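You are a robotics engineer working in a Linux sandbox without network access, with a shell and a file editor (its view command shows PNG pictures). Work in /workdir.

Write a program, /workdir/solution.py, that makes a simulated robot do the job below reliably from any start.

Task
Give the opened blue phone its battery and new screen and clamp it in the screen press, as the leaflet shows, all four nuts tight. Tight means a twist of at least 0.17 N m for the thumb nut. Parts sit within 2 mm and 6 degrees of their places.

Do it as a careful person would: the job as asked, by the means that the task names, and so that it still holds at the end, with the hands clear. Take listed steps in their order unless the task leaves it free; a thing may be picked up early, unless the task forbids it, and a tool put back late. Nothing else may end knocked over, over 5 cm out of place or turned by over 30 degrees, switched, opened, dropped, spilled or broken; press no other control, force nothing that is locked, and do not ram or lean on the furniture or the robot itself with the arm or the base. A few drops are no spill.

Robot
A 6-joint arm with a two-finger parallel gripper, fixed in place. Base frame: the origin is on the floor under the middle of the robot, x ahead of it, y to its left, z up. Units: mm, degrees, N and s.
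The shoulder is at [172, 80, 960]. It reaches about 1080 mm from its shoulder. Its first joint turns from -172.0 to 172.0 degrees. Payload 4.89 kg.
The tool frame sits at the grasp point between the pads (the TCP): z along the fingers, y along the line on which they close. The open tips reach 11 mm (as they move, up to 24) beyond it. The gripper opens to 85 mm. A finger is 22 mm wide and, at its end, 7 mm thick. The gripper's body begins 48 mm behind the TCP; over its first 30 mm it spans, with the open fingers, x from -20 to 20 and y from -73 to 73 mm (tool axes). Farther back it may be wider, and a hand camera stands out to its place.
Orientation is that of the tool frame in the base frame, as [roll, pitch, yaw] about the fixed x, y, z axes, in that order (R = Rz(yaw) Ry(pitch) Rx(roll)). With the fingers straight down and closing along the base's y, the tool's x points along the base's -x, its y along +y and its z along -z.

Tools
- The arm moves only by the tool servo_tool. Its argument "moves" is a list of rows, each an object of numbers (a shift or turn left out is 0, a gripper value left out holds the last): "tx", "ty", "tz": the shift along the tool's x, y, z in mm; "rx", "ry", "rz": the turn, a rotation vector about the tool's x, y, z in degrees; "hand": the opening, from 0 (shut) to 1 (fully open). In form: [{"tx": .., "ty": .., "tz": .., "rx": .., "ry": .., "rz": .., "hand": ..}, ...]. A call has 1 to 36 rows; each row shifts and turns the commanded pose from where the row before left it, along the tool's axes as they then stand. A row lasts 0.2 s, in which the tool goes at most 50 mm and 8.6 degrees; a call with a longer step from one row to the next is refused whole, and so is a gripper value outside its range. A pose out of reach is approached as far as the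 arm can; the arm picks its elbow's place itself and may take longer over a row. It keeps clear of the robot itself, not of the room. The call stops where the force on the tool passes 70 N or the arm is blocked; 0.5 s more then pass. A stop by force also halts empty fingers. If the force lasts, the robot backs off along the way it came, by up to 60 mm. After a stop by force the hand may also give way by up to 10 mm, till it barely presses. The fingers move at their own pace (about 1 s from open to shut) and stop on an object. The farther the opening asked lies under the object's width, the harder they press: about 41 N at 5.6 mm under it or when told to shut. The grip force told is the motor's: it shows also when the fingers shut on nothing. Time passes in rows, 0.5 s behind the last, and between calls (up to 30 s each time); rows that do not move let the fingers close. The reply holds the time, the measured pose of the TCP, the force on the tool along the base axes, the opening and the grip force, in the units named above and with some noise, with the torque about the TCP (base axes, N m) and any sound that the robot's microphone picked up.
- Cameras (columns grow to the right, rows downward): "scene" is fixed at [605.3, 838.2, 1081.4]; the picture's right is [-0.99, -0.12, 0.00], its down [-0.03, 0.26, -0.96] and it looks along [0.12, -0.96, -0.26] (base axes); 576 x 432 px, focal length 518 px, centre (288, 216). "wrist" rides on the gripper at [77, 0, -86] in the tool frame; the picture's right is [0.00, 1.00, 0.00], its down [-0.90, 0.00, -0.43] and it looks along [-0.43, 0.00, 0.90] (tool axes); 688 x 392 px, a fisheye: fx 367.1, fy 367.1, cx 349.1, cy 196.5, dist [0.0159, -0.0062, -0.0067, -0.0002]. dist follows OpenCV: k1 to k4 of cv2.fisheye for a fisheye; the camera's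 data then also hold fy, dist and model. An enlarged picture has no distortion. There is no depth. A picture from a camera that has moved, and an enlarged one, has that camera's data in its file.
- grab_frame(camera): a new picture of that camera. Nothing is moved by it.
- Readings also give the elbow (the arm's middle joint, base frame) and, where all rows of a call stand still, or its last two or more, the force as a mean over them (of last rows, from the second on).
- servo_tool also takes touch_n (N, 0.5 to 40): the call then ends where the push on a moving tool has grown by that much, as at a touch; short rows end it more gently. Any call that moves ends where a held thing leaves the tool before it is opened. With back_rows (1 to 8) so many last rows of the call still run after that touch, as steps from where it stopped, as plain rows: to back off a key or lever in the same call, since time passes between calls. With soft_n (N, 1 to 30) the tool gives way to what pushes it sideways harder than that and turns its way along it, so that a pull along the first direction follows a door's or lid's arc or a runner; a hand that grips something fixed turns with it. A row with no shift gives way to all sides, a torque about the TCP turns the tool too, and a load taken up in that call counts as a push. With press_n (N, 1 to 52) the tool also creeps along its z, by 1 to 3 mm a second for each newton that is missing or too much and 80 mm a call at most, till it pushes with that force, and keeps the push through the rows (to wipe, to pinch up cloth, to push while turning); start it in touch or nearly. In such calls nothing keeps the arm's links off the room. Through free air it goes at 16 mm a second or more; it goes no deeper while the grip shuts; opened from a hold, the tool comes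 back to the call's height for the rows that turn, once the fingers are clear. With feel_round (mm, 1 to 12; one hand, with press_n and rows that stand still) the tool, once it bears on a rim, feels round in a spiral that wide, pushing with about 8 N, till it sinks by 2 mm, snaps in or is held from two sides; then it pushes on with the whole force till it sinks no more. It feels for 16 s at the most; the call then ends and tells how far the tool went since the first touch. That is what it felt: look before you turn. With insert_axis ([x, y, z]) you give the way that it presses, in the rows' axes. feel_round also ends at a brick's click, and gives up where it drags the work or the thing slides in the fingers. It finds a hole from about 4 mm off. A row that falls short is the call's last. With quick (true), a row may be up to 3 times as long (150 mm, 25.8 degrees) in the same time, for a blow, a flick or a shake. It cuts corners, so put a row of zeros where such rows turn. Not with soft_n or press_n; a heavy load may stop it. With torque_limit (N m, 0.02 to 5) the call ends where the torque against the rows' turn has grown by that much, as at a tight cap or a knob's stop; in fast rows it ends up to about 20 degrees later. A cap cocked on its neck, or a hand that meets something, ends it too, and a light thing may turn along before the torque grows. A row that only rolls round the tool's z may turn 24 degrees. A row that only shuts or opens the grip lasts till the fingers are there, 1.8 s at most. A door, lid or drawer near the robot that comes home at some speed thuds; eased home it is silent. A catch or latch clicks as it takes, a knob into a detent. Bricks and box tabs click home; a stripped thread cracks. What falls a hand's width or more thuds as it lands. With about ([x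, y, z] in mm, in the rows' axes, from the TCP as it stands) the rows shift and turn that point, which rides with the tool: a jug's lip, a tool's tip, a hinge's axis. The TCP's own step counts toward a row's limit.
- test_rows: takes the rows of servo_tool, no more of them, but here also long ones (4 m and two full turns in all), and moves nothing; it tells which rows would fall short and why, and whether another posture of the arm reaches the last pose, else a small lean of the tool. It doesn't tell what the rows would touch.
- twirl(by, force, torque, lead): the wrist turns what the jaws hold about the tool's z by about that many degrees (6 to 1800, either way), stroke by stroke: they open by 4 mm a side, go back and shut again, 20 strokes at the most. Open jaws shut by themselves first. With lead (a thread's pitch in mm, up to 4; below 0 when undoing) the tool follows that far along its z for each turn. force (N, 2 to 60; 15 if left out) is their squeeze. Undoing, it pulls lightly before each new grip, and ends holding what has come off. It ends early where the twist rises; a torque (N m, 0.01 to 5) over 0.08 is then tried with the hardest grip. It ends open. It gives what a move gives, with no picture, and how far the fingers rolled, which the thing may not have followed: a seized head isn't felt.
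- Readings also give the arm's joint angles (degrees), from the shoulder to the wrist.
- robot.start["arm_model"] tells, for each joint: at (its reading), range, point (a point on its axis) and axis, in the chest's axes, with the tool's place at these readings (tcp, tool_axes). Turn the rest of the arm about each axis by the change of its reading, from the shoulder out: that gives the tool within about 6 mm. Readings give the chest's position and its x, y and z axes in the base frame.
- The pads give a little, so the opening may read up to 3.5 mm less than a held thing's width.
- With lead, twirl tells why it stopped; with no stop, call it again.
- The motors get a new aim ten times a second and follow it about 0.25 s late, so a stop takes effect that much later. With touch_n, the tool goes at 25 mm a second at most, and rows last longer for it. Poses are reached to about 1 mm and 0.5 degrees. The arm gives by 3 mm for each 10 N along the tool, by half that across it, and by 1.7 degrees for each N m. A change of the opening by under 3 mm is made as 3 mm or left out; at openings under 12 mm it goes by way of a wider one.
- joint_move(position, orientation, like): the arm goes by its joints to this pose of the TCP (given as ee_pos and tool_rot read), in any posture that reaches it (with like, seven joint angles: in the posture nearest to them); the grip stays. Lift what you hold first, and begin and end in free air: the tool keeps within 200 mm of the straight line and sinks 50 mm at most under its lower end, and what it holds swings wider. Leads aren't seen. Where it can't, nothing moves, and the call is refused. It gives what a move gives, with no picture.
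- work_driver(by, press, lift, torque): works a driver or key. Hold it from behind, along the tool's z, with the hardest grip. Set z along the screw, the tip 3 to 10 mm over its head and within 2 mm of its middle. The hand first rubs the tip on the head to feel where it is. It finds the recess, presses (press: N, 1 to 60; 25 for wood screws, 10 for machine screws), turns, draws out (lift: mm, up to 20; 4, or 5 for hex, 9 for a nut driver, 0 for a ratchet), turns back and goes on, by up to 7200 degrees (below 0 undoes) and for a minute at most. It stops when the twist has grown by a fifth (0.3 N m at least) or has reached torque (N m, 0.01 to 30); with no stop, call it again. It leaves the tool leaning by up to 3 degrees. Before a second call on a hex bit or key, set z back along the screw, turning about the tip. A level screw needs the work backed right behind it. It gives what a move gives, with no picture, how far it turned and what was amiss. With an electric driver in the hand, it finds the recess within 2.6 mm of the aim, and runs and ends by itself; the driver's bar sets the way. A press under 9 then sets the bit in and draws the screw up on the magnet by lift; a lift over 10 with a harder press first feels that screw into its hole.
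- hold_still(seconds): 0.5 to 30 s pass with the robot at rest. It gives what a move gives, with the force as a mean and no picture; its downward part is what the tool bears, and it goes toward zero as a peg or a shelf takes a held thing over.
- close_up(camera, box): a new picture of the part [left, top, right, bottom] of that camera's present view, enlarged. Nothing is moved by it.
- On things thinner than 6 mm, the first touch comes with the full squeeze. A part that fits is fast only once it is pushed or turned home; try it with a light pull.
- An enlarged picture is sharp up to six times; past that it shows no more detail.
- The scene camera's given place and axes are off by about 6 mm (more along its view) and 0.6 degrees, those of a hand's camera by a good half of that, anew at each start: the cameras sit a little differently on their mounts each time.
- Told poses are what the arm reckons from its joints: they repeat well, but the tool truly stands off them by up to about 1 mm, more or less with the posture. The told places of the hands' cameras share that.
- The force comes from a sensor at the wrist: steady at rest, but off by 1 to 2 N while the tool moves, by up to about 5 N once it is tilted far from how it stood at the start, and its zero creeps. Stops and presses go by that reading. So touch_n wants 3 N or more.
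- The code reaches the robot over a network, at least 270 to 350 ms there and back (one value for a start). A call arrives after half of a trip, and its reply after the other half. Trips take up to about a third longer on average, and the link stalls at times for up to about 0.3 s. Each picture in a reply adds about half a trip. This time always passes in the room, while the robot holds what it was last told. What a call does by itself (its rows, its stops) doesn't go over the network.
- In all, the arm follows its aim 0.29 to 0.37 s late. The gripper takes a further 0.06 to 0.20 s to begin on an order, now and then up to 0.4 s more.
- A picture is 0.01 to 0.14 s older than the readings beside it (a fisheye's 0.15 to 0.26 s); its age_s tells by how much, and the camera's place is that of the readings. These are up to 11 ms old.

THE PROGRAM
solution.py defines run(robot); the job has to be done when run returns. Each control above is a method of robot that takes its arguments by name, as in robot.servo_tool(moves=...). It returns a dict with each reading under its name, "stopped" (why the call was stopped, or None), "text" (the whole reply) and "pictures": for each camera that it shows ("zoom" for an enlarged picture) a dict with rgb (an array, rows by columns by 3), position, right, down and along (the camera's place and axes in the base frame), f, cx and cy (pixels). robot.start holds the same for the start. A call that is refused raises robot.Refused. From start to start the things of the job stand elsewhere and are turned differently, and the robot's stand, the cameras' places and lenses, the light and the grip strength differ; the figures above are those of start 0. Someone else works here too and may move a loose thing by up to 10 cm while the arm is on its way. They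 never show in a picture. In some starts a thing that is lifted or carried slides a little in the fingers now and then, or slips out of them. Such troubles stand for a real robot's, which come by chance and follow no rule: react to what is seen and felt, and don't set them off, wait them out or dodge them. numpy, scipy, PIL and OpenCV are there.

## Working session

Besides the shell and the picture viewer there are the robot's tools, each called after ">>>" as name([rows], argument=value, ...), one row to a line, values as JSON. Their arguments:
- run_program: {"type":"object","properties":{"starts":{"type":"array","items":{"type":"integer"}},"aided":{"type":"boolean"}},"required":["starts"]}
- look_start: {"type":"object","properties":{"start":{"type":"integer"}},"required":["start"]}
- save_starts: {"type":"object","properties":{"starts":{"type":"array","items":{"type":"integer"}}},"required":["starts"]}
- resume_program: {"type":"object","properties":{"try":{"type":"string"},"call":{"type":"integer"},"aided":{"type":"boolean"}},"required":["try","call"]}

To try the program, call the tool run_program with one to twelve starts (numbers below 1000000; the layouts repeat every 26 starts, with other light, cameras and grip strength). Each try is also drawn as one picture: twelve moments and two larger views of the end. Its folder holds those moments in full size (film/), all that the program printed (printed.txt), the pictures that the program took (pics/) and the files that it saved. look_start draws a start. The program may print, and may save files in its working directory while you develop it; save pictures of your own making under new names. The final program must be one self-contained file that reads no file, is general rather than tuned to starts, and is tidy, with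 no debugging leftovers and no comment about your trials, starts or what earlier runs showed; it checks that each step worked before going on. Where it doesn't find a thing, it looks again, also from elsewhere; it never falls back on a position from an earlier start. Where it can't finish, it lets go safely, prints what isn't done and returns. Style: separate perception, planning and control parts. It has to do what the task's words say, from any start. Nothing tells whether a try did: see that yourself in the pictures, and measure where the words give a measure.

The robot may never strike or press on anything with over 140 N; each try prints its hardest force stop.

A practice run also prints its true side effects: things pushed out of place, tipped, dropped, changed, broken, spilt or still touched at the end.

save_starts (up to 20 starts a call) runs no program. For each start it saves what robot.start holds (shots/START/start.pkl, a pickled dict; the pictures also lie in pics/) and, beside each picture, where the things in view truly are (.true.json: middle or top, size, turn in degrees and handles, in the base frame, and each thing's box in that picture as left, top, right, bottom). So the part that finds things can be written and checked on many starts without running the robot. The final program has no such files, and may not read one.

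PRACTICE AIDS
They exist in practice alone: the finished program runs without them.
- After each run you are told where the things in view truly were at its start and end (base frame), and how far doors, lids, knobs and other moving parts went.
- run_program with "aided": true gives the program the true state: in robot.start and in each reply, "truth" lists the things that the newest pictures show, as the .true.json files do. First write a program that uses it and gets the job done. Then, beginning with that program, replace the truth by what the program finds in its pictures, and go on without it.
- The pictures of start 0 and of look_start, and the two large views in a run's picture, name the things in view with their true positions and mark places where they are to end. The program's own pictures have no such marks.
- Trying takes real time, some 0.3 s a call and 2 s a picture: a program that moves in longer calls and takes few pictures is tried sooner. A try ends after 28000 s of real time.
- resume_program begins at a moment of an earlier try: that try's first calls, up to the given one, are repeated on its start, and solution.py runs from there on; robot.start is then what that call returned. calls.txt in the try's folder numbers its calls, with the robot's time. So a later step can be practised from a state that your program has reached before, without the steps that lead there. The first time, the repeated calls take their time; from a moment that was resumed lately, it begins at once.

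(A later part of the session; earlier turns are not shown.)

```bash
cd /workdir; cat src/7a_lookout.py src/6_control.py
```

```text
# ======================================================================================
# The job
# ======================================================================================

SEEN = 0.45         # the share of a part's edges that must be found for it to count as seen
POSSIBLE, LIKELY, SURE = 0.4, 0.65, 0.7     # resemblances
ATTEMPTS = 20       # for each step
MISHAPS = Trouble, ValueError, cv2.error     # the last two come from pictures that cannot be made sense of
LOOKOUT = 1080.0    # the height from which the bench is first looked for
BENCH_HEIGHTS = range(690, 830, 22)


class Lookout:
    """Finds the press and the parts, and keeps the scene up to date."""

    def __init__(self, arm):
        self.arm, self.reach, self.eye = arm, arm.reach, Eye(arm)
        self.scene = None
        self.doubts = []        # sightings that a closer look did not bear out
        self.twists = itertools.cycle((0, 20, -20, 10, -10))      # so that a second look differs from the first

    def look_down(self, radius, azimuth, z, points=None):
        self.arm.travel(hand_pose(self.reach.point(radius, azimuth, z), azimuth), z, FULL_OPENING)
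        return self.eye.look(points)

    def find_base(self):
        """The press base, and the view in which it was found."""
        for radius, azimuth in itertools.product((620, 740, 500), (0, -35, 35, -70, 70)):
            view = self.look_down(radius, azimuth, LOOKOUT)
            sightings = [s for z in BENCH_HEIGHTS for s in sightings_of(view, BASE, z, 1, NOTHING, (5, 5, 15, 0, 0, 3))]
            score, pose = max(sightings, key=lambda sighting: sighting[0], default=(0, None))
            log("base", score, pose)
            if score > 0.55:
                return pose, view
        raise Trouble("the press was not found")

    def get_bearings(self):
        """Find the base, look at it from several sides and touch it, to learn where the camera sits on the hand."""
        base, far_view = self.find_base()
        _, azimuth = self.reach.polar(base.p)
        views = []
        for spin, lean, back in ((0, -20, 70), (-110, 0, 20), (110, 0, 20), (0, 0, 0)):
            spot = base.p + UP * 150 - heading(azimuth) * back
            self.arm.travel(hand_pose(spot, azimuth + spin, (0, lean, 0)), spot[2], FULL_OPENING)
            views.append(self.eye.look(BASE.solid.grown(12).at(base).corners()))
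        self.arm.jaws(45)
        fingers = self.eye.look(self.arm.pose(finger_edges(self.arm.opening)[:, :3]), 25)
        base, mount, quality = calibrate(views + [far_view], fingers, *rough_mount(views, base), 5.0)
        log("calibrated", base, quality, mount.p)
        if quality < 0.65:
            raise Trouble("the views of the press do not agree")
        rise = self.feel_surface(base.p, azimuth) - base.p[2]
        log("touched", rise)
        if abs(rise) < 6:
            base, mount, quality = calibrate(views + [far_view], fingers, base.raised(rise), mount.moved(-UP * rise), 0)
            log("calibrated", base, quality, mount.p)
        self.eye.mount, self.scene = mount, Scene(base)

    def feel_surface(self, point, spin):
        """The height at which the shut fingertips meet a surface that is expected at the point."""
        end = self.reach.within(hand_pose(point + UP * tip_reach(0), spin), 8.0)
        self.arm.jaws(0)
        self.arm.move(end.raised(14))
        self.arm.feel_along([end.raised(-8)], 4)
        log("touch", self.arm.pose.p - end.p, self.arm.force)
        height = tips_of(self.arm.pose, 0)
        self.arm.move(end.raised(110))
        return height

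    def see(self, thing, view, sigma, spans=None, kind=None):
        pose, quality = fit(view, kind or thing.kind, thing.pose, self.scene.solids(thing), sigma, spans)
        log("see", thing.kind.name, pose, quality, (thing.pose.inv() @ pose))
        return pose, quality

    def see_base(self, view):
        for span, needed in ((3, 0.55), (14, SEEN)):
            pose, quality = self.see(self.scene.base, view, (2, 2, 0.2, 0, 0, 1), (span, span, 0, 0, 0, span / 2))
            if quality >= needed:
                return self.scene.move_base(pose)
        raise Trouble("the base is not where it was")

    def see_held(self, view, thing, grasp):
        """Measure how the part sits in the fingers; it may be askew, or have slid or swung between the pads."""
        kind, expected = thing.kind.squeezed(view.opening), view.tool @ grasp.tool.inv()
        closing = np.abs(grasp.tool.R[:, 1]) > 0.7
        steady = np.r_[np.where(closing, 0.3, [2, 2, 0.3]), np.where(closing, 1, 0.3)], None
        askew = steady[0] + [0, 0, 0, 0, 0, 2], np.r_[np.where(closing, 1, [4, 4, 0]), 0, 0, 5 + abs(grasp.skew)]
        slid = (np.r_[np.where(closing, 0.3, 3), np.where(closing, 5, 0.3)],
                np.r_[np.where(closing, 0, [12, 12, 6]), np.where(closing, 10, 0)])
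        pose, quality = expected, -1.0
        for swing, freedom in ((0, steady), (0, askew), (0, slid), (-18, slid), (18, slid)):
            if quality < (0.6 if swing else 0.8) * kind.clarity:
                thing.pose = expected.nudged(np.r_[0, 0, 0, closing * swing])
                trial = self.see(thing, view, *freedom, kind)
                if trial[1] > quality + (0.15 if swing else 0.08):
                    pose, quality = trial
        thing.pose, grasp.tool = pose, pose.inv() @ view.tool
        if quality < 0.3:
            raise Trouble(f"it is unclear how the {kind.name} sits in the fingers")

    def hover_over(self, point, points=None):
        radius, azimuth = self.reach.polar(point)
        z = max(self.scene.top() + 35, point[2] + 105 + 0.8 * max(0.0, radius - 900))
        return self.look_down(radius + 10, azimuth, z, points)

    def see_press(self):
        view = self.hover_over(self.scene.base.pose.p, self.scene.base.solid.corners())
        self.see_base(view)
        return view

    def views_of(self, point, radius, spins):
        """Enlarged views from several sides of a point's surroundings, the hand staying over the work area."""
        scene, spot = self.scene, np.r_[point[:2], max(self.scene.mat + 160, self.scene.top() + 35)]
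        while scene.inside(spot) < -30:
            spot[:2] += 0.05 * (scene.base.pose.p - spot)[:2]
        azimuth = self.reach.polar(spot)[1] + next(self.twists)
        for spin in spins:
            self.arm.travel(hand_pose(spot, azimuth + spin), spot[2], FULL_OPENING)
            yield self.eye.look(ring(radius, 0)[:, :3] + point)

    def locate(self, kind, point, radius, thing=None):
        """Sightings, the surest first, of a part that lies anyhow near the point; more views are taken in doubt."""
        scene, views = self.scene, []
        point = np.r_[point[:2], scene.mat + 20]
        others = scene.solids(thing, *(other for other in scene.things if other.score <= SURE))
        for spins, trust in (((110, 0, -110), 0.12), ((-135, -55, 55), 0.2)):
            views += self.views_of(point, min(135, radius + length(kind.halves) + 10), spins)
            sightings = Stereo(views, kind, point, scene.mat, others).sightings(radius, thing and thing.pose)
            log("located", kind.name, point, radius, [(round(float(s), 2), p, round(p.tilt)) for s, p in sightings[:2]])
            if not LIKELY - 0.1 < sightings[0][0] + trust <= SURE:
                break
        return [(score + trust, kind, pose) for score, pose in sightings]

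    def confirm(self, thing):
        """Look from close by whether a part still stands as it did, and measure its place."""
        kind = thing.kind
        view = self.hover_over(thing.pose.p, thing.solid.grown(14).corners())
        others = sum((other.solid for other in self.scene.fitted), NOTHING)
        pose, quality = self.see(thing, view, (3, 3, 0.3, 0, 0, 3), (10, 10, 0, 0, 0, 8))
        if kind is SCREEN:
            turned = fit(view, kind, pose @ Pose.flat(0, 0, 0, 180), others)
            pose, quality = max((pose, quality), turned, key=lambda option: option[1])
        free, free_quality = fit(view, kind, pose, others, (3, 3, 5, 6, 6, 3))
        log("free", pose.inv() @ free, free_quality, resemblance(view, kind, pose, quality, others))
        if quality >= 0.8 * kind.clarity and abs(free.p[2] - pose.p[2]) < 2.7 and free_quality < quality + 0.12:
            thing.pose = pose
            return True
        return False

    def inspect(self, thing):
        """Measure how a loose part lies; from several sides, unless it stands as it was laid out."""
        if thing.steady and self.confirm(thing):
            return
        siblings = [other for other in self.scene.things if other is not thing and other.score > SURE]
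        for radius in (110,) if thing.steady else (35, 110):
            found = sort_out(self.locate(thing.kind, thing.middle, radius, thing), {thing.kind: 1}, siblings)
            if found and found[0][0] > SURE:
                thing.steady = False
                thing.score, _, thing.pose = found[0]
                return
        self.doubts.append((thing.kind, thing.middle))
        self.scene.things.remove(thing)
        raise Trouble(f"the {thing.kind.name} is not where it was")

    def survey(self, wide=False):
        """Sightings from high above of the parts that have yet to go in, as far as they stand upright on the mat."""
        scene = self.scene
        radius, azimuth = self.reach.polar(scene.base.pose.p)
        far = float(np.clip(radius - 80, 660, 740))
        places = ([(far, 36), (far + 50, 8), (far + 50, -12), (far, -40), (480, -25), (480, 20)] if wide else
                  [(far, 18), (far, -2), (far, -22), (590, -15), (590, 15)])
        views = [self.look_down(radius, azimuth + swing, scene.mat + 320) for radius, swing in places]
        score, base = max((s for view in views for s in sightings_of(view, BASE, scene.base.pose.p[2], 1, NOTHING)),
                          key=lambda sighting: sighting[0], default=(0, None))
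        if score > 0.6 and length(base.p - scene.base.pose.p) > 6:
            scene.move_base(base)
        fitted = sum((thing.solid for thing in scene.fitted), NOTHING)
        return [(score, kind, pose) for view in views for kind, count in scene.wanted().items()
                for score, pose in sightings_of(view, kind, scene.mat + kind.perch + kind.height, count + 2, fitted)]

    def find_parts(self):
        """Find the parts as they are laid out, and look from more places while some are in doubt."""
        scene, sightings = self.scene, []
        for wide in (False, True):
            sightings += self.survey(wide)
            found = sort_out(sightings, scene.wanted(), scene.fitted)
            log("stock", [(k.name, round(float(s), 2), p.p.round()) for s, k, p in found])
            if sum(score > SURE for score, _, _ in found) == len(LEAFLET):
                break
        scene.lay_out([Thing(kind, pose, score=score, steady=True) for score, kind, pose in found if score > 0.5])

    def searches(self, kind, last_seen):
        """Lists of sightings from ever more places."""
        yield self.survey()
        yield self.locate(kind, last_seen, 110)
        for thing in self.scene.loose(kind):
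            if thing.score <= SURE and length((thing.middle - last_seen)[:2]) > 90:
                yield self.locate(kind, thing.middle, 110)
        yield self.survey(wide=True)
        for point in search_grid(self.scene, last_seen):
            yield self.locate(kind, point, 110)

    def take_stock(self, kind, last_seen):
        """Find the loose parts anew, and keep looking from elsewhere while one of this kind is missing."""
        scene, wanted = self.scene, self.scene.wanted()
        sightings = [(LIKELY, thing.kind, thing.pose) for thing in scene.things if not thing.fitted]
        for search in self.searches(kind, last_seen):
            for score, k, pose in search:
                score -= 0.15 * sum(k is doubted and length(pose(k.centre) - p) < 15 for doubted, p in self.doubts)
                if score > POSSIBLE and scene.inside(pose.p) > -130:
                    sightings.append((score, k, pose))
            scene.restock([Thing(k, pose, score=score) for score, k, pose in sort_out(sightings, wanted, scene.fitted)])
            log("stock", [(t.kind.name, round(float(t.score), 2), t.pose.p.round()) for t in scene.things if not t.fitted])
            if sum(thing.score > SURE for thing in scene.loose(kind)) == wanted[kind]:
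                return

    def settle_seat(self, view, thing, step):
        """Whether a part's measured pose is that of its seat; if so, measure it finely as lying flat there."""
        if not self.scene.sits(step, thing.pose):
            return False
        thing.pose = self.scene.nearest_seat(step, thing.pose)
        thing.pose, _ = self.see(thing, view, (1, 1, 0, 0, 0, 1))
        return True

    def is_seated(self, thing, step):
        """Look whether a part that has just been let go sits in its place."""
        view = self.eye.look(self.scene.base.solid.corners())
        self.see_base(view)
        thing.pose = self.scene.nearest_seat(step, thing.pose)
        thing.pose, quality = self.see(thing, view, (1, 1, 1.5, 1, 1, 1))
        log("placed", thing.kind.name, self.scene.nearest_seat(step, thing.pose).inv() @ thing.pose, quality)
        return quality >= 0.75 * thing.kind.clarity and self.settle_seat(view, thing, step)

# ======================================================================================
# Control
# ======================================================================================


class Trouble(Exception):
    """A step did not go as planned."""


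class Arm:
    """Moves the hand to poses in the base frame, by rows relative to its commanded pose."""

    def __init__(self, robot):
        self.robot = robot
        self.reach = Reach(robot.start)
        self.note(robot.start)
        self.aim = self.pose
        self.holding = None     # the width of what is in the fingers

    def note(self, reply):
        self.pose = Pose(reply["ee_pos"], Rotation.from_euler("xyz", reply["tool_rot"], degrees=True).as_matrix())
        self.opening, self.squeeze = reply["grip_width"], reply["gripper_force"]
        self.force, self.twist = np.array(reply["contact_force"]), reply["ft_torque"][2]
        return reply

    def send(self, rows, **options):
        try:
            return self.note(self.robot.servo_tool(moves=rows, **options))
        except self.robot.Refused as refusal:
            self.aim = self.pose
            raise Trouble(f"a move was refused: {refusal}") from refusal

    def follow(self, poses, rest=1, opening=None, **options):
        """Run through the poses; returns why the arm stopped short, or None."""
        poses = poses + poses[-1:] * rest
        for first in range(0, len(poses), 36):
            rows = []
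            for pose in poses[first:first + 36]:
                step, self.aim = self.aim.inv() @ pose, pose
                rows.append(dict(zip(("tx", "ty", "tz", "rx", "ry", "rz"), map(float, [*step.p, *turn_of(step.R)]))))
            if opening is not None:
                rows[0]["hand"] = min(1.0, opening / FULL_OPENING)
            reply = self.send(rows, **options)
            stopped = reply["stopped"] or ("out of reach" if "out of reach" in reply["text"] else None)
            if stopped:
                self.aim = self.pose
                break
        if self.holding and not self.has(self.holding):
            self.holding = None
            raise Trouble("the part slipped out of the fingers")
        if not stopped and length(self.force) < 5:
            off = self.aim.inv() @ self.pose
            self.aim = self.aim.nudged((0.3 if length(off.p) < 1.2 else 0.7) * np.r_[off.p, turn_of(off.R)])
        return stopped

    def route(self, goals, stride):
        stops = [self.aim, *goals]
        return [pose for a, b in zip(stops, stops[1:]) for pose in self.reach.path(a, b, stride)]

    def move(self, *goals, opening=None):
        """Go through free air by way of the goals."""
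        stopped = self.follow(self.route(goals, 30.0 if self.holding else 45.0), opening=opening)
        if stopped:
            raise Trouble(f"the arm stopped on its way ({stopped})")

    def travel(self, goal, height, opening=None):
        """Rise to the height, cross over, and come down to the goal."""
        goal = self.reach.within(goal)
        ends = [self.reach.within(pose.raised(max(0.0, height - pose.p[2]))) for pose in (self.aim, goal)]
        (spin0, lean0), (spin1, lean1) = (self.reach.unwound(pose) for pose in ends)
        if length(lean1 - lean0) > 8 or length(lean0) > 20 and abs(spin1 - spin0) > 90:
            ends[1:1] = [self.reach.within(hand_pose(pose.p, spin)) for pose, spin in zip(ends, (spin0, spin1))]
        if opening is not None and self.aim.p[2] < height - 5:
            self.move(ends.pop(0))
        self.move(*ends, goal, opening=opening)

    def settle(self, goal, shift, twist):
        """Come to the goal within these errors; as small steps are ignored, each try begins by backing off."""
        for _ in range(12):
            off = goal.inv() @ self.pose
            if (np.abs(off.p) <= shift).all() and abs(turn_of(off.R)[2]) <= twist or length(self.force) > 6:
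                return
            self.move(goal.raised(2.5), goal.raised(2.5), goal)

    def feel_along(self, goals, force):
        """Go gently by way of the goals; returns whether something was met."""
        return self.follow(self.route(goals, 2.5), rest=0, touch_n=force) is not None

    def roll(self, angle, end, pace=22.0, **options):
        """Turn about the tool's own axis, clockwise from above, while the TCP goes to `end`."""
        n = max(1, math.ceil(abs(angle) / pace))
        spin, start = spin_and_lean(self.aim)[0], self.aim.p
        return self.follow([hand_pose(start + (end - start) * k / n, spin - angle * k / n) for k in range(n + 1)],
                           rest=0, **options)

    def jaws(self, opening):
        self.holding = None
        self.send([{"hand": float(np.clip(opening / FULL_OPENING, 0, 1))}])

    def grip(self, width, under=FULL_OPENING):
        """Shut on a thing of this width, asking for so much less; returns whether it is between the fingers."""
        self.jaws(width - under)
        self.holding = width if self.has(width) else None
        return self.has(width)

    def has(self, width):
        return self.squeeze > 6 and max(width - 5, 0.4 * width) < self.opening < width + 1.5


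class Eye:
    """The wrist camera."""

    def __init__(self, arm):
        self.arm = arm
        self.lens = arm.robot.start["pictures"]["wrist"]
        told = arm.pose.inv() @ Pose(self.lens["position"], self.axes(self.lens))
        self.told_turn, self.mount = told.R, told

    @staticmethod
    def axes(picture):
        return Rotation.from_matrix(np.column_stack([picture[k] for k in ("right", "down", "along")])).as_matrix()

    def view(self, picture):
        tool = Pose(self.arm.pose.p, self.axes(picture) @ self.told_turn.T)
        return View(picture, tool, self.arm.opening, self.mount)

    def look(self, points=None, margin=8):
        """A whole picture, or an enlarged one of the part of it that holds the points."""
        if points is None:
            return self.view(self.arm.robot.grab_frame(camera="wrist")["pictures"]["wrist"])
        size = np.array(self.lens["rgb"].shape[1::-1])
        uv = np.clip(View(self.lens, self.arm.pose, 0, self.mount).project(points), 0, size)
        half = np.maximum(np.ptp(uv, axis=0) / 2 + margin, 58)
        middle = (uv.min(0) + uv.max(0)) / 2
        box = np.clip([middle - half, middle + half], 0, size).astype(int)
        return self.view(self.arm.robot.close_up(camera="wrist", box=box.ravel().tolist())["pictures"]["zoom"])
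```

```bash
cd /workdir; cat src/1_geometry.py src/2_catalogue.py
```

```text
"""Give the opened phone its battery and screen and clamp it in the screen press.

Sections: geometry, catalogue (the shapes of the parts and of the hand), perception,
planning, control, and the job itself.  Units are mm, degrees and N.
"""
import itertools
import math
from collections import Counter
from contextlib import suppress
from dataclasses import dataclass, replace
from functools import cached_property

import cv2
import numpy as np
from scipy.ndimage import maximum_filter
from scipy.spatial.transform import Rotation

# ======================================================================================
# Geometry
# ======================================================================================

UP = np.array([0.0, 0.0, 1.0])
FINGERS_DOWN = np.diag([-1.0, 1.0, -1.0])


def turn(rotvec):
    return Rotation.from_rotvec(np.radians(rotvec)).as_matrix()


def turn_of(matrix):
    return np.degrees(Rotation.from_matrix(matrix).as_rotvec())


def wrap(angle, period=360.0):
    return (angle + period / 2) % period - period / 2


def heading(angle):
    return np.array([math.cos(math.radians(angle)), math.sin(math.radians(angle)), 0.0])


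def length(vector):
    return float(np.linalg.norm(vector))


class Pose:
    """A rigid motion: `a @ b` chains two, and calling one maps points."""

    def __init__(self, p=(0, 0, 0), R=None):
        self.p = np.array(p, float)
        self.R = np.eye(3) if R is None else np.array(R, float)

    @staticmethod
    def flat(x, y, z, yaw=0.0):
        return Pose((x, y, z), turn([0, 0, yaw]))

    def __matmul__(self, other):
        return Pose(self.p + self.R @ other.p, self.R @ other.R)

    def __call__(self, points):
        return np.asarray(points, float) @ self.R.T + self.p

    def inv(self):
        return Pose(-self.R.T @ self.p, self.R.T)

    def moved(self, shift):
        return Pose(self.p + shift, self.R)

    def raised(self, rise):
        return self.moved(UP * rise)

    def nudged(self, step):
        """The pose after a shift step[:3] and a turn step[3:] in its own axes."""
        return self @ Pose(step[:3], turn(step[3:6]))

    @property
    def yaw(self):
        return math.degrees(math.atan2(self.R[1, 0], self.R[0, 0]))

    @property
    def tilt(self):
        return math.degrees(math.acos(np.clip(self.R[2, 2], -1, 1)))

    @property
    def level(self):
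        return self.tilt < 0.1


def hand_pose(p, spin, lean=(0, 0, 0)):
    """Fingers down, spun about the vertical, then leaned about the tool's own axes."""
    return Pose(p, turn([0, 0, spin]) @ FINGERS_DOWN @ turn(lean))


def lean_for(down):
    """The hand's lean at which this direction of the tool frame points straight down."""
    axis = np.cross(down, UP)
    return axis * math.degrees(math.atan2(length(axis), down[2])) / max(length(axis), 1e-12)


def spin_and_lean(pose):
    """The inverse of hand_pose."""
    lean = lean_for(pose.R.T @ -UP)
    return Pose(R=pose.R @ turn(-lean) @ FINGERS_DOWN).yaw, lean


class Boxes:
    """A set of oriented boxes that stands for solid things."""

    def __init__(self, centres, axes, halves):
        self.centres, self.axes, self.halves = centres, axes, halves

    @staticmethod
    def of(*spans):
        """Each span is (x from, x to, y from, y to, z from, z to)."""
        s = np.array(spans, float).reshape(-1, 3, 2)
        return Boxes(s.mean(2), np.tile(np.eye(3), (len(s), 1, 1)), np.ptp(s, axis=2) / 2)

    def __add__(self, other):
        return Boxes(np.r_[self.centres, other.centres], np.r_[self.axes, other.axes],
                     np.r_[self.halves, other.halves])

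    def at(self, pose):
        return Boxes(pose(self.centres), pose.R @ self.axes, self.halves)

    def grown(self, margin):
        return Boxes(self.centres, self.axes, self.halves + margin)

    def corners(self):
        signs = np.array(list(itertools.product((-1, 1), repeat=3)))
        offsets = np.einsum("nij,nkj->nki", self.axes, self.halves[:, None] * signs)
        return (self.centres[:, None] + offsets).reshape(-1, 3)

    @property
    def bottom(self):
        return self.corners()[:, 2].min()

    def gap(self, other, enough=20.0):
        """The least clearance between the two sets (separating axes); negative if they overlap."""
        apart = other.centres[None] - self.centres[:, None]
        radii = [np.linalg.norm(boxes.halves, axis=1) for boxes in (self, other)]
        i, j = np.nonzero(np.linalg.norm(apart, axis=2) < radii[0][:, None] + radii[1] + enough)
        if not len(i):
            return enough
        a, b = self.axes[i].transpose(0, 2, 1), other.axes[j].transpose(0, 2, 1)
        axes = np.concatenate([a, b, np.cross(a[:, :, None], b[:, None]).reshape(-1, 9, 3)], 1)
        size = np.linalg.norm(axes, axis=2)
        gaps = (np.abs(axes @ apart[i, j][..., None]) - np.abs(axes @ self.axes[i]) @ self.halves[i][..., None]
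                - np.abs(axes @ other.axes[j]) @ other.halves[j][..., None])[..., 0]
        return min(enough, float(np.where(size > 1e-3, gaps / (size + 1e-12), -np.inf).max(1).min()))

    def hide(self, points, eye):
        """Which of the points have a box between them and the eye."""
        rays = eye - points
        start = np.einsum("pnj,nji->pni", points[:, None] - self.centres, self.axes)
        slope = np.einsum("pj,nji->pni", rays, self.axes) + 1e-12
        near, far = (-self.halves - start) / slope, (self.halves - start) / slope
        enter = np.maximum(np.minimum(near, far).max(2), 1.0 / np.linalg.norm(rays, axis=1)[:, None])
        return (enter < np.minimum(np.maximum(near, far).min(2), 1.0)).any(1)


NOTHING = Boxes.of()


# ======================================================================================
# Catalogue.  A part's frame lies in its top face; y runs along it, away from the port end.
# ======================================================================================

# An edge is a row of samples: x, y, z, direction (3), half length, role.
CREST, MARK = 0, 1


def line(a, b, z, role=MARK):
    a, b = np.array([*a, z], float), np.array([*b, z], float)
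    return segment(a, b, role)


def segment(a, b, role=MARK):
    a, b = np.array(a, float), np.array(b, float)
    n = max(2, int(length(b - a) / 2))
    points = a + (b - a) * (np.arange(n)[:, None] + 0.5) / n
    return np.c_[points, np.tile([*(b - a) / length(b - a), length(b - a) / n / 2, role], (n, 1))]


def rect(x0, x1, y0, y1, z, corner=1.0):
    """The four sides, anticlockwise, without their rounded corners."""
    k = corner
    return np.vstack([line((x0 + k, y0), (x1 - k, y0), z), line((x1, y0 + k), (x1, y1 - k), z),
                      line((x1 - k, y1), (x0 + k, y1), z), line((x0, y1 - k), (x0, y0 + k), z)])


def ring(radius, z, centre=(0, 0), n=16):
    t = np.arange(n) * 2 * np.pi / n
    return np.c_[centre[0] + radius * np.cos(t), centre[1] + radius * np.sin(t), np.full(n, z),
                 -np.sin(t), np.cos(t), np.tile([0, radius / 12, MARK], (n, 1))]


def rounded(half_x, half_y, z, radius):
    """The outline of a slab, anticlockwise."""
    sides = rect(-half_x, half_x, -half_y, half_y, z, radius + 0.5)
    arcs = ring(radius, z, n=16)[np.arange(16) % 4 > 0]
    arcs[:, :2] += np.sign(arcs[:, :2]) * [half_x - radius, half_y - radius]
    return np.vstack([sides, arcs]) if radius > 2 else sides


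def walled(outline, depth):
    """The crest and the foot of the wall under an anticlockwise outline."""
    crest, foot = outline.copy(), outline.copy()
    crest[:, 7] = CREST
    foot[:, 2] = -depth
    return np.vstack([crest, foot])


def uprights(corners, top, depth):
    return np.vstack([segment((*corner, top - 1), (*corner, 1 - depth)) for corner in corners])


def area(x0, x1, y0, y1, nx=3, ny=4):
    return np.array([(x, y, 0.0) for x in np.linspace(x0, x1, nx) for y in np.linspace(y0, y1, ny)])


# A colour is a range each of log(red / green), log(blue / green) and log brightness against the mat's.
RED = (0.5, 2), (-0.4, 0.1), (-2, 1)
GREEN = (-0.7, -0.22), (-0.6, -0.2), (-2, 1)
BLUE = (-0.7, -0.2), (0.2, 0.6), (-2, 1)
YELLOW = (0.02, 0.4), (-1.4, -0.45), (-2, 1)
ORANGE = (0.15, 0.6), (-1, -0.2), (-2, 1)
DARK = (-0.08, 0.08), (-0.08, 0.08), (-2, -0.45)
GREY = (-0.08, 0.08), (-0.07, 0.1), (-2, 2)
LIGHT = (-0.08, 0.08), (-0.05, 0.1), (-0.3, 2)
MAT_TINT = 0.04, -0.15


@dataclass(eq=False)
class Kind:
    name: str
    solid: Boxes
    edges: np.ndarray
    patches: list            # pairs of a colour and points that have it
    height: float
    width: float = 0.0       # between the fingers
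    bite: float = 0.0        # how far the fingertips go below the top face
    period: float = 360.0    # it looks the same after this turn; 0 for a round thing
    clarity: float = 0.9     # the share of its edges that a good picture shows
    perch: float = 0.0       # how high above the mat it is laid out
    soft: bool = False       # it gives in the fingers
    details: tuple = ()      # further edges, which tell how it lies after a fall

    @property
    def thin(self):
        return self.height < 5

    @property
    def reversible(self):
        """Whether it is the same either way up."""
        return self.period == 180

    @cached_property
    def centre(self):
        """The middle between the crest and the foot of its walls."""
        return UP * self.edges[:, 2].min() / 2

    @cached_property
    def halves(self):
        return np.array([self.width / 2, self.edges[:, 1].max(), self.height / 2])

    @cached_property
    def all_round(self):
        return replace(self, edges=np.vstack([self.edges, *self.details]))

    def turned(self, pose, rotvec):
        """The pose after a turn about the part's middle, in its own axes."""
        return pose @ Pose(self.centre, turn(rotvec)) @ Pose(-self.centre)

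    def squeezed(self, opening):
        """Its shape between fingers at this opening."""
        scale = np.r_[min(1.0, (opening - 0.4) / self.width), np.ones(7)]
        return replace(self, edges=self.edges * scale) if self.soft else self


def slab(name, half_x, half_y, height, bevel, corner, patches, marks=(), **rest):
    outline = walled(rounded(half_x, half_y, -bevel, corner), height - bevel)
    return Kind(name, Boxes.of((-half_x, half_x, -half_y, half_y, -height, 0)),
                np.vstack([outline, *marks]), patches, height, 2 * half_x, **rest)


STUDS = [(45, 32), (-45, -32), (-45, 32), (45, -32)]
PINS = [(x, y) for x in (-18, 18) for y in (-69.6, 69.6)]
STUD_TOP, PIN_TOP = 53.0, 12.0

BASE = slab("press base", 62, 92, 14, 0.5, 6,
            [(DARK, area(-55, 55, -80, 80, 2, 6)), (YELLOW, area(-30, 30, -85, -85, 6, 1))],
            [rect(-35.1, 35.1, -90, -80, 0), *(ring(2.1, STUD_TOP, c) for c in STUDS),
             *(ring(2.0, PIN_TOP, c) for c in PINS)])
BASE.solid += Boxes.of(*((x - 2.6, x + 2.6, y - 2.6, y + 2.6, 0, top - 0.5)
                         for posts, top in ((STUDS, STUD_TOP), (PINS, PIN_TOP)) for x, y in posts))

STOP = Kind("end stop",
            Boxes.of((-8, 5.5, -35, 35, -30, 0), (-8, 8, -35, 35, -30, -2.6),
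                     (8, 17.1, -35, -30, -30, 0), (8, 17.1, 30, 35, -30, 0)),
            np.vstack([walled(np.vstack([line((-8, 34), (-8, -34), 0), line((-7, -35), (16, -35), 0),
                                         line((16, 35), (-7, 35), 0), line((8, -28), (8, 28), -2.6),
                                         line((17.1, -34.5), (17.1, -31.5), 0),
                                         line((17.1, 31.5), (17.1, 34.5), 0)]), 30),
                       ring(3.6, 0, (0, 18)), ring(3.6, 0, (0, -18))]),
            [(RED, area(-3, 3, -30, 30, 2, 4))], height=30, width=16, bite=16,
            details=(line((5.5, -34), (5.5, 34), 0), ring(3.6, -30, (0, 18)), ring(3.6, -30, (0, -18)),
                     uprights(itertools.product((-8, 17.1), (-35, 35)), 0, 30),
                     uprights([(17.1, -30), (17.1, 30)], -2.6, 30),
                     *(line((9, side * y), (16.5, side * y), z)
                       for side in (-1, 1) for y, z in ((32.5, 0), (30, -2.6), (30, -30)))))
THICK_PAD = slab("thick pad", 29, 61, 8, 0.5, 5, [(DARK, area(-22, 22, -54, 54))], bite=6, period=180, soft=True)
TOP_PAD = slab("top pad", 29, 61, 8, 0.5, 5, [(GREEN, area(-22, 22, -54, 54))], bite=6, period=180, soft=True)
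PLATE = slab("press plate", 29, 61, 8, 0.7, 6, [(LIGHT, area(-22, 22, -54, 54))], bite=6, period=180)
PHONE = slab("opened phone", 29, 61, 8, 0.3, 4, [(BLUE, area(-10, 10, -34, 14)), (GREEN, area(7, 18, 33, 38, 2, 2))],
             [rect(-24, 24, 27, 55, -1.45), rect(-20.3, 0, 29.7, 45.3, -1.45),
              rect(-22, 22, -56.7, -47.6, -1.45), ring(4.3, -1.45, (15, 48))], bite=6, clarity=0.82)
PHONE.solid = Boxes.of((-29, 29, -61, 61, -8, -1.5))
BATTERY = slab("flat battery", 18, 33, 4, 0.2, 1.5,
               [(LIGHT, area(-12, 12, -27, 16)), (ORANGE, area(-11, 11, 27.5, 27.5, 4, 1))],
               [rect(-17, 17, 23, 32, 0)], bite=2.8, perch=12, clarity=0.85)
SCREEN = slab("new screen", 27, 59, 2.5, 0.2, 3,
              [(LIGHT, area(-18, 18, -52, 52, 2, 2)), (GREY, area(-16, 16, -34, 36))],
              [rect(-23.6, 23.6, -42.8, 45, 0), rect(-6.1, 6.1, 50.6, 52.4, 0, 0.5)[[0, 1, 2, 3, 4]]],
              bite=2.0, perch=12)
BAR = slab("clamp bar", 8, 56, 10, 0.5, 1.5, [(YELLOW, area(-2, 2, -34, 34, 2, 5))],
           [ring(3.8, 0, (0, 45)), ring(3.8, 0, (0, -45))], bite=8, period=180,
           details=(ring(3.8, -10, (0, 45)), ring(3.8, -10, (0, -45)),
                    uprights(itertools.product((-8, 8), (-56, 56)), 0, 10)))
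NUT = Kind("thumb nut",
           sum((Boxes.of((-11.1, 11.1, -4.6, 4.6, -10.3, 0)).at(Pose.flat(0, 0, 0, a)) for a in (0, 45, 90, 135)),
               Boxes.of((-4.6, 4.6, -4.6, 4.6, -14, -9))),
           np.vstack([walled(ring(12, -0.3, n=36), 10.3), ring(4, 0)]), [(YELLOW, ring(8, 0, n=8)[:, :3])],
           height=14, width=24, bite=10, period=0, clarity=0.87, details=(ring(6.5, -14, n=24), ring(4, -14)))

# The board on whose pedestals the screen and the battery are laid out; its frame is on the mat under the screen.
BOARD = Boxes.of((-116, 40, -73, 73, 0, 4.6), (-17, 17, -45, 45, 0, 12), (-97, -75, -23, 23, 0, 12))


@dataclass
class Step:
    """One entry of the leaflet: a part and its seat in the frame of the base, or of the phone."""
    kind: Kind
    seat: Pose
    lead_in: float          # how far above the seat it first meets what guides it
    ledge: float = None     # for a seat in the phone: the height of the face on which the fingertips would land


LEAFLET = [
    Step(STOP, Pose.flat(0, -69.6, 30, 90), PIN_TOP),
    Step(STOP, Pose.flat(0, 69.6, 30, -90), PIN_TOP),
    Step(THICK_PAD, Pose.flat(0, 0, 8), 30),
    Step(PHONE, Pose.flat(0, 0, 16), 22),
    Step(BATTERY, Pose.flat(0, -10, -2), 4.5, ledge=-1.5),
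    Step(SCREEN, Pose.flat(0, 0, 1), 15.5, ledge=0.0),
    Step(TOP_PAD, Pose.flat(0, 0, 25), 13),
    Step(PLATE, Pose.flat(0, 0, 33), 5),
    Step(BAR, Pose.flat(0, 32, 43, 90), 20),
    Step(BAR, Pose.flat(0, -32, 43, 90), 20),
    *(Step(NUT, Pose.flat(x, y, 57), 10) for x, y in STUDS),
]
THREAD_PITCH = 1.0
THREAD_START = 6.2      # how far above its seat a nut meets the thread
FREE_RUN = 5.85         # how far it runs down before the nuts begin to clamp
TIGHT = 0.17            # N m
TWIST_MARGIN = 0.06     # N m; covers the sensor's error, and what a nut loses as the others are drawn down

FULL_OPENING = 85.0
CAMERA_BODY = Boxes.of((60, 101, -15, 15, -122, -84))


def tip_reach(opening):
    """How far the fingertips stand beyond the TCP."""
    return float(np.interp(opening, (0, 16.3, 24.3, 36.5, 46.4, 58.5, 70.3, 85),
                           (23.7, 24.2, 23.7, 23.0, 21.4, 19.1, 16.2, 11.0)))


def hand_solid(opening):
    """The gripper without its camera, in the tool frame."""
    tip, y = tip_reach(opening), opening / 2
    finger = [(-11, 11, y, y + 7.5, tip - 38, tip), (-8, 8, y + 7.5, y + 12, tip - 38, tip - 6.5),
              (-8, 8, y + 12, y + 14.5, tip - 38, tip - 10),
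              (-19, 19, y - 1, y + 34, tip - 55, tip - 37), (-19, 19, y / 2, max(y + 34, 48), tip - 70, tip - 55),
              (-19, 19, y / 2, max(y + 31, 64), -92, tip - 70)]
    mirrored = [(x0, x1, -y1, -y0, z0, z1) for x0, x1, y0, y1, z0, z1 in finger]
    return Boxes.of(*finger, *mirrored, (-16, 16, -22, 22, -106, -50), (-56, 40, -42, 42, -200, -88))


def finger_edges(opening):
    """The edges of the pads' inner faces, in the tool frame."""
    tip = tip_reach(opening)
    return np.vstack([segment((x0, y, tip - z0), (x1, y, tip - z1))
                      for y in (-opening / 2, opening / 2)
                      for x0, z0, x1, z1 in ((-7, 0, 7, 0), (11, 5, 11, 24), (-11, 5, -11, 24))])
```

```bash
cd /workdir; cat src/5a_planning.py
```

```text
# ======================================================================================
# Planning
# ======================================================================================

APPROACH = 28.0     # how far the hand comes in along its fingers to a part that lies awkwardly


@dataclass(eq=False)
class Thing:
    kind: Kind
    pose: Pose
    fitted: bool = False    # it has been put into the press
    score: float = 1.0      # how sure its sighting was
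    steady: bool = False    # it stands as it was laid out or set down

    @property
    def middle(self):
        return self.pose(self.kind.centre)

    @property
    def solid(self):
        return self.kind.solid.at(self.pose)


class Scene:
    """What is known of the bench."""

    def __init__(self, base):
        self.base = Thing(BASE, base, True)
        self.mat = base.p[2] - BASE.height
        self.things = [self.base]
        self.outline = None     # round the part of the mat on which things were laid out
        self.board = NOTHING
        self.taken = NOTHING    # room on the mat that is not free, though no part is known to stand there
        self.tried = []         # hand poses at which an awkward part was reached for

    def lay_out(self, loose):
        """Note where things stand at first."""
        self.things += loose
        self.outline = cv2.convexHull(np.float32(self.solids().corners()[:, :2]))
        for screen, battery in itertools.product(self.loose(SCREEN), self.loose(BATTERY)):
            along = screen.pose.p - battery.pose.p
            self.board = BOARD.at(Pose.flat(*screen.pose.p[:2], self.mat, math.degrees(math.atan2(*along[1::-1]))))

    def restock(self, loose):
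        """Replace what was known of the loose things."""
        for thing in loose:
            thing.steady = any(old.steady and length(old.pose.p - thing.pose.p) < 4 for old in self.loose(thing.kind))
        self.things = self.fitted + loose

    def inside(self, point):
        """How far a point lies inside the work area; negative outside."""
        return cv2.pointPolygonTest(self.outline, (float(point[0]), float(point[1])), True)

    def airspace(self, reach):
        """The outline round the work area and the robot."""
        return cv2.convexHull(np.vstack([self.outline, np.float32([[reach.origin[:2]]])]))

    @property
    def fitted(self):
        return [thing for thing in self.things if thing.fitted]

    def wanted(self):
        """How many parts of each kind have yet to go in."""
        return Counter(step.kind for step in LEAFLET) - Counter(thing.kind for thing in self.fitted)

    def on_press(self, thing):
        return bool((np.abs(self.base.pose.inv()(thing.pose.p)[:2]) < [62, 92]).all())

    def solids(self, *but):
        return sum((thing.solid for thing in self.things if thing not in but), self.board)

    def loose(self, kind):
        return [thing for thing in self.things if thing.kind is kind and not thing.fitted]

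    def move_base(self, pose):
        """The base has been seen anew; what sits on it goes along."""
        shift = pose @ self.base.pose.inv()
        for thing in self.things:
            if thing.fitted:
                thing.pose = pose if thing is self.base else shift @ thing.pose

    def host(self, step):
        return next(t for t in self.things if t.fitted and t.kind is (BASE if step.ledge is None else PHONE))

    def seat(self, step):
        return self.host(step).pose @ step.seat

    def nearest_seat(self, step, pose):
        """The seat, turned the way that is most like the pose."""
        return min(alike(step.kind, self.seat(step)), key=lambda seat: abs(wrap(seat.yaw - pose.yaw)))

    def sits(self, step, pose):
        """Whether a part at this pose is in its seat, as far as the camera can tell."""
        off = self.nearest_seat(step, pose).inv() @ pose
        highest_corner = abs(off.p[2]) + np.abs(off.R[2, :2]) @ step.kind.halves[:2]
        return length(off.p[:2]) < 1.8 and highest_corner < 2.4 and off.tilt < 6 and (abs(off.yaw) < 3 or not step.kind.period)

    def top(self, *but):
        return self.solids(*but).corners()[:, 2].max()

    @property
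    def floor(self):
        return Boxes.of((-3000, 3000, -3000, 3000, self.mat - 200, self.mat - 4))


class Reach:
    """The arm's kinematics in closed form: which poses it can take."""

    ROLL_LIMIT = 172.5

    def __init__(self, start):
        model = start["arm_model"]
        points, axes = np.array(model["point"]) + start["chest position"], np.array(model["axis"])
        tcp = np.array(model["tcp"]) + start["chest position"]
        self.origin = points[0]
        self.span = sum(length(np.cross(points[b] - points[a], axes[1])) for a, b in ((1, 3), (3, 4)))
        self.hand = float((tcp - points[5]) @ axes[6])
        centre = tcp - self.hand * axes[6]
        self.side = float((centre - self.origin) @ axes[1])
        self.wrist = float((points[5] - centre) @ axes[5])

    def joints(self, pose):
        """The first joint's angle, and the middles of the two wrist housings, the hand's first."""
        centre = pose.p - self.hand * pose.R[:, 2]
        radius, azimuth = self.polar(centre)
        swing = azimuth - math.degrees(math.asin(min(1, self.side / radius)))
        wrist_axis = np.cross(heading(swing + 90), pose.R[:, 2])
        return swing, centre, centre + self.wrist * wrist_axis / length(wrist_axis)

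    def solve(self, pose):
        """The first joint's angle, the arm's length to spare, and the last joint's angle."""
        swing, centre, forearm = self.joints(pose)
        spare = self.span - length(np.cross(forearm - self.origin, heading(swing + 90)))
        x, y, _ = (forearm - centre) / self.wrist @ pose.R
        return swing, spare, math.degrees(math.atan2(-y, x))

    def allows(self, pose, spare=4.0):
        _, left, roll = self.solve(pose)
        return left >= spare and abs(roll) <= self.ROLL_LIMIT

    def polar(self, point):
        x, y = point[:2] - self.origin[:2]
        return math.hypot(x, y), math.degrees(math.atan2(y, x))

    def point(self, radius, azimuth, z):
        return self.origin * [1, 1, 0] + radius * heading(azimuth) + z * UP

    def within(self, pose, spare=3.0):
        """The pose, drawn towards the robot as far as it has to be."""
        inward = -heading(self.polar(pose.p)[1])
        for _ in range(5):
            pose = pose.moved(inward * max(0.0, spare - self.solve(pose)[1]))
        return pose

    def unwound(self, pose):
        """Spin and lean, the spin counted so that the last joint does not pass its stop."""
        swing, _, roll = self.solve(pose)
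        spin, lean = spin_and_lean(pose)
        return swing - roll + wrap(spin - swing + roll), lean

    def path(self, start, goal, stride, swing=8.0):
        """Evenly spaced poses after start, up to goal."""
        (spin0, lean0), (spin1, lean1) = self.unwound(start), self.unwound(goal)
        turning = abs(spin1 - spin0) + length(lean1 - lean0)
        n = max(1, math.ceil(max(length(goal.p - start.p) / stride, turning / swing)))
        return [self.within(hand_pose(start.p + (goal.p - start.p) * t, spin0 + (spin1 - spin0) * t,
                                      lean0 + (lean1 - lean0) * t), 1.0) for t in np.arange(1, n + 1) / n]


@dataclass
class Grasp:
    tool: Pose       # in the part's frame
    width: float
    bite: float
    cost: float
    slack: float = 8.0      # how much wider than the part the fingers come down
    aside: float = 0.0      # how far off centre they come down, along the closing line
    skew: float = 0.0       # how far off square they come down, where the last joint can turn no further
    awkward: bool = False   # the part may swing in the fingers

    def arrival(self, pose):
        """The hand's pose before it shuts on a part at this pose."""
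        return pose @ Pose.flat(0, 0, 0, self.skew) @ self.tool @ Pose((0, self.aside, 0))

    @property
    def opening(self):
        return self.width + self.slack + 0.45 * abs(self.skew)


def grasps(kind, leans, offsets=(0.0,)):
    """The ways to take a part: from either end, leaning about the closing line, deep or by its top edges."""
    ways = [(spin, kind.width, kind.bite, 0.0) for spin in ((90, -90) if kind.period else range(0, 360, 15))]
    if kind is STOP:
        ways += [(spin, 70.0, kind.bite, 8.0) for spin in (0, 180)]
    elif kind.height == 8:
        ways += [(spin, kind.width, 3.0, 25.0) for spin in (90, -90)]
    for (spin, width, bite, cost), lean, offset in itertools.product(ways, leans, offsets):
        tool = hand_pose(offset * heading(spin), spin, (0, lean, 0))
        depth = tips_of(tool, width) + bite + (0.5 if lean else 0.0)
        cost += abs(lean) + abs(offset) / 3 + 1.5 * max(0, -lean - 12)     # a backward lean lowers the camera
        yield Grasp(Pose(tool.p - tool.R[:, 2] * tip_reach(width) * [1, 1, 0] - UP * depth, tool.R), width, bite, cost)


def whole_hand(tool, opening):
    return (hand_solid(opening) + CAMERA_BODY.grown(5)).at(tool)


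def backed(tool):
    return tool.moved(-APPROACH * tool.R[:, 2])


def hand_clearance(tool, opening, obstacles, slanting=False):
    """How near the hand comes to the obstacles on its way to this pose: straight down, or at last along its fingers."""
    back = backed(tool).p - tool.p
    way = (0 * UP, back / 2, back, back + 15 * UP, back + 40 * UP) if slanting else (0 * UP, 15 * UP)
    hand = whole_hand(tool, opening)
    return min(hand.at(Pose(shift)).gap(obstacles, 6.0) for shift in way)


def roomiest(grasp, pose, obstacles, slanting=False):
    """The grasp with the opening and the side step that suit the neighbours, and its clearance."""
    options = []
    for slack, aside in ((8, 0), (6, 0), (6, 1.5), (6, -1.5), (4, 0), (4, 0.8), (4, -0.8)):
        trial = replace(grasp, slack=slack, aside=aside)
        room = hand_clearance(trial.arrival(pose), trial.opening, obstacles, slanting)
        options.append((trial, min(room, slack / 2 - abs(aside))))
        if room >= 4:
            break
    return max(options, key=lambda option: option[1])


def alike(kind, pose):
    """The poses that cannot be told from this one."""
    return [pose @ Pose.flat(0, 0, 0, yaw) for yaw in np.arange(0, 360, kind.period or 30)]


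def tips_of(tool, opening):
    """The height of the lowest point of the fingertips."""
    return tool([0, 0, tip_reach(opening)])[2] - 8.0 * abs(tool.R[2, 0])


def letting_go(scene, step, tool, width):
    """The hand's pose for a seat; over a seat in the phone it has to stay higher, and the part falls the rest."""
    if step.ledge is None:
        return tool
    return tool.raised(max(0.0, scene.host(step).pose.p[2] + step.ledge + 0.5 - tips_of(tool, width)))


def can_deliver(scene, reach, thing, end, width, margin=0.0):
    """Whether the hand can come down to this pose and open there; a negative margin forgives small errors."""
    obstacles = scene.solids(thing).grown([margin, margin, min(margin, 0.0)]) + scene.floor
    return (reach.allows(end, 3.5 + margin) and reach.allows(end.raised(25), 1.5 + margin)
            and hand_clearance(end, width + 4, obstacles) > 0)


def plan_transfer(scene, reach, thing, origin, goals, choices, step=None):
    """The best grasp among the choices, and the goal, for taking a thing to one of the goals; or None."""
    options = []
    for grasp in choices:
        roll = reach.solve(origin @ grasp.tool)[2]
        if thing.kind.period == 360:
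            grasp = replace(grasp, skew=math.copysign(max(0.0, abs(roll) - reach.ROLL_LIMIT + 1), roll))
        start = grasp.arrival(origin)
        if reach.allows(start, 6.0) and reach.allows(start.raised(25)):
            grasp, room = roomiest(grasp, origin, scene.solids(thing) + scene.floor)
            cost = grasp.cost + 12 * max(0.0, 2.5 - room) ** 2 + abs(roll) / 60 + 3 * abs(grasp.skew)
            if room > -1:
                options += [(cost + extra + risk + abs(reach.solve(goal @ grasp.tool)[2]) / 60, grasp, goal, margin)
                            for goal, extra in goals for margin, risk in ((2.0, 0), (0.5, 10))]
    for _, grasp, goal, margin in sorted(options, key=lambda option: option[0]):
        end = letting_go(scene, step, goal @ grasp.tool, grasp.width) if step else goal @ grasp.tool
        if can_deliver(scene, reach, thing, end, grasp.width, margin):
            return grasp, goal
    return None


def plan_fitting(scene, reach, thing, step, origin=None):
    """A grasp that takes the thing straight to its seat; leaning only if the seat is too far for an upright hand."""
    kind, seat = thing.kind, scene.seat(step)
    offsets = (0, -12, 12) if kind.width > 50 else (0, -5, 5, -15, 15) if kind is BATTERY else (0,)
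    upright = reach.solve(hand_pose(seat.p + UP * 40, 0))[1] > 3
    choices = grasps(kind, (0,) if upright or kind is NUT else range(-16, 17, 4), offsets)
    goals = [(pose, 0.0) for pose in alike(kind, seat)]
    return plan_transfer(scene, reach, thing, origin or thing.pose, goals, choices, step)


def plan_parking(scene, reach, thing, step):
    """A grasp, leaning if need be, that takes the thing to a free place within easy reach."""
    offsets = (0, -22, 22) if thing.kind.period and thing.kind is not STOP else (0,)
    choices = grasps(thing.kind, range(-40, 41, 4), offsets)
    places = (place for place in itertools.islice(parking_places(scene, reach, thing), 150)
              if plan_fitting(scene, reach, thing, step, place[0]))
    return plan_transfer(scene, reach, thing, thing.pose, list(itertools.islice(places, 12)), choices)


def open_spots(scene, reach, near):
    """Points of the mat within easy reach and well inside the work area."""
    _, azimuth = reach.polar(near)
    spots = (reach.point(radius, azimuth + swing, scene.mat)
             for radius, swing in itertools.product(range(600, 890, 20), np.arange(-50, 50, 1.5)))
    return [spot for spot in spots if scene.inside(spot) > 25]


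def search_grid(scene, near):
    """Points from which the whole work area is searched, the nearest first."""
    (x, y), size, angle = cv2.minAreaRect(scene.outline)
    steps = (np.linspace(-side / 2, side / 2, math.ceil(side / 160) + 1) for side in size)
    points = Pose.flat(x, y, scene.mat, angle)([(*xy, 0) for xy in itertools.product(*steps)])
    return sorted((point for point in points if scene.inside(point) > -70), key=lambda point: length(point - near))


def has_room(scene, thing, pose):
    """Whether a part at this pose would be free for the fingers."""
    margin = [24, 12 if thing.kind.period and pose.level else 24, 24 * (not pose.level)]
    return thing.kind.solid.grown(margin).at(pose).gap(scene.solids(thing) + scene.taken, 1.0) > 0


def parking_places(scene, reach, thing):
    """Free poses on the mat within easy reach, among the other things, each with a cost."""
    _, azimuth = reach.polar(thing.pose.p)
    places = [(length(spot - thing.pose.p) / 15 + abs(twist) / 8,
               Pose.flat(*spot + UP * thing.kind.height, thing.pose.yaw + reach.polar(spot)[1] - azimuth + twist))
              for spot in open_spots(scene, reach, thing.pose.p)
              for twist in ((0, -35, 35, -70, 70) if thing.kind.period else (0,))]
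    return ((pose, cost) for cost, pose in sorted(places, key=lambda place: place[0]) if has_room(scene, thing, pose))


def plan_hooking(scene, reach, thing):
    """A path for the shut fingertips that swings one end of a long, far thing towards the robot; or None."""
    _, azimuth = reach.polar(thing.pose.p)
    if scene.on_press(thing) or reach.solve(hand_pose(thing.pose.p + UP * 40, 0))[1] > 20:
        return None
    half = np.abs(thing.kind.solid.corners()).max(0)
    outward = math.copysign(1, thing.pose.R[:, 0] @ heading(azimuth))
    others = scene.solids(thing)
    options = []
    for end, lean, spin in itertools.product((-1, 1), range(-16, 49, 4), (0, 170, 190)):
        R = hand_pose(UP, azimuth + spin, (0, lean, 0)).R
        for behind in range(4, 40):
            tips = thing.pose([outward * (half[0] + behind), end * 0.7 * half[1], -0.55 * thing.kind.height])
            start = Pose(tips + UP * 8.0 * abs(R[2, 0]) - R[:, 2] * tip_reach(0), R)
            if hand_clearance(start, 0, thing.solid) > 1.5:
                break
        if reach.allows(start, 6.0) and hand_clearance(start, 0, others + scene.floor) > 1:
            pivot = thing.pose([0, -end * 0.5 * half[1], 0])
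            swings = [Pose(pivot) @ Pose.flat(0, 0, 0, end * outward * a) @ Pose(-pivot) for a in range(0, 71, 5)]
            path = [Pose(swing(start.p), R) for swing in swings]
            blocked = sum(thing.solid.at(swing).gap(others) < 2 or hand_clearance(pose, 0, others) < 2
                          for swing, pose in zip(swings[::2], path[::2]))
            if all(reach.allows(pose) for pose in path):
                nearer = end * thing.pose.R[:, 1] @ heading(azimuth)
                options.append((abs(lean) + 15 * blocked + 60 * nearer, path, swings[-3] @ thing.pose))
    return min(options, key=lambda option: option[0])[1:] if options else None
```

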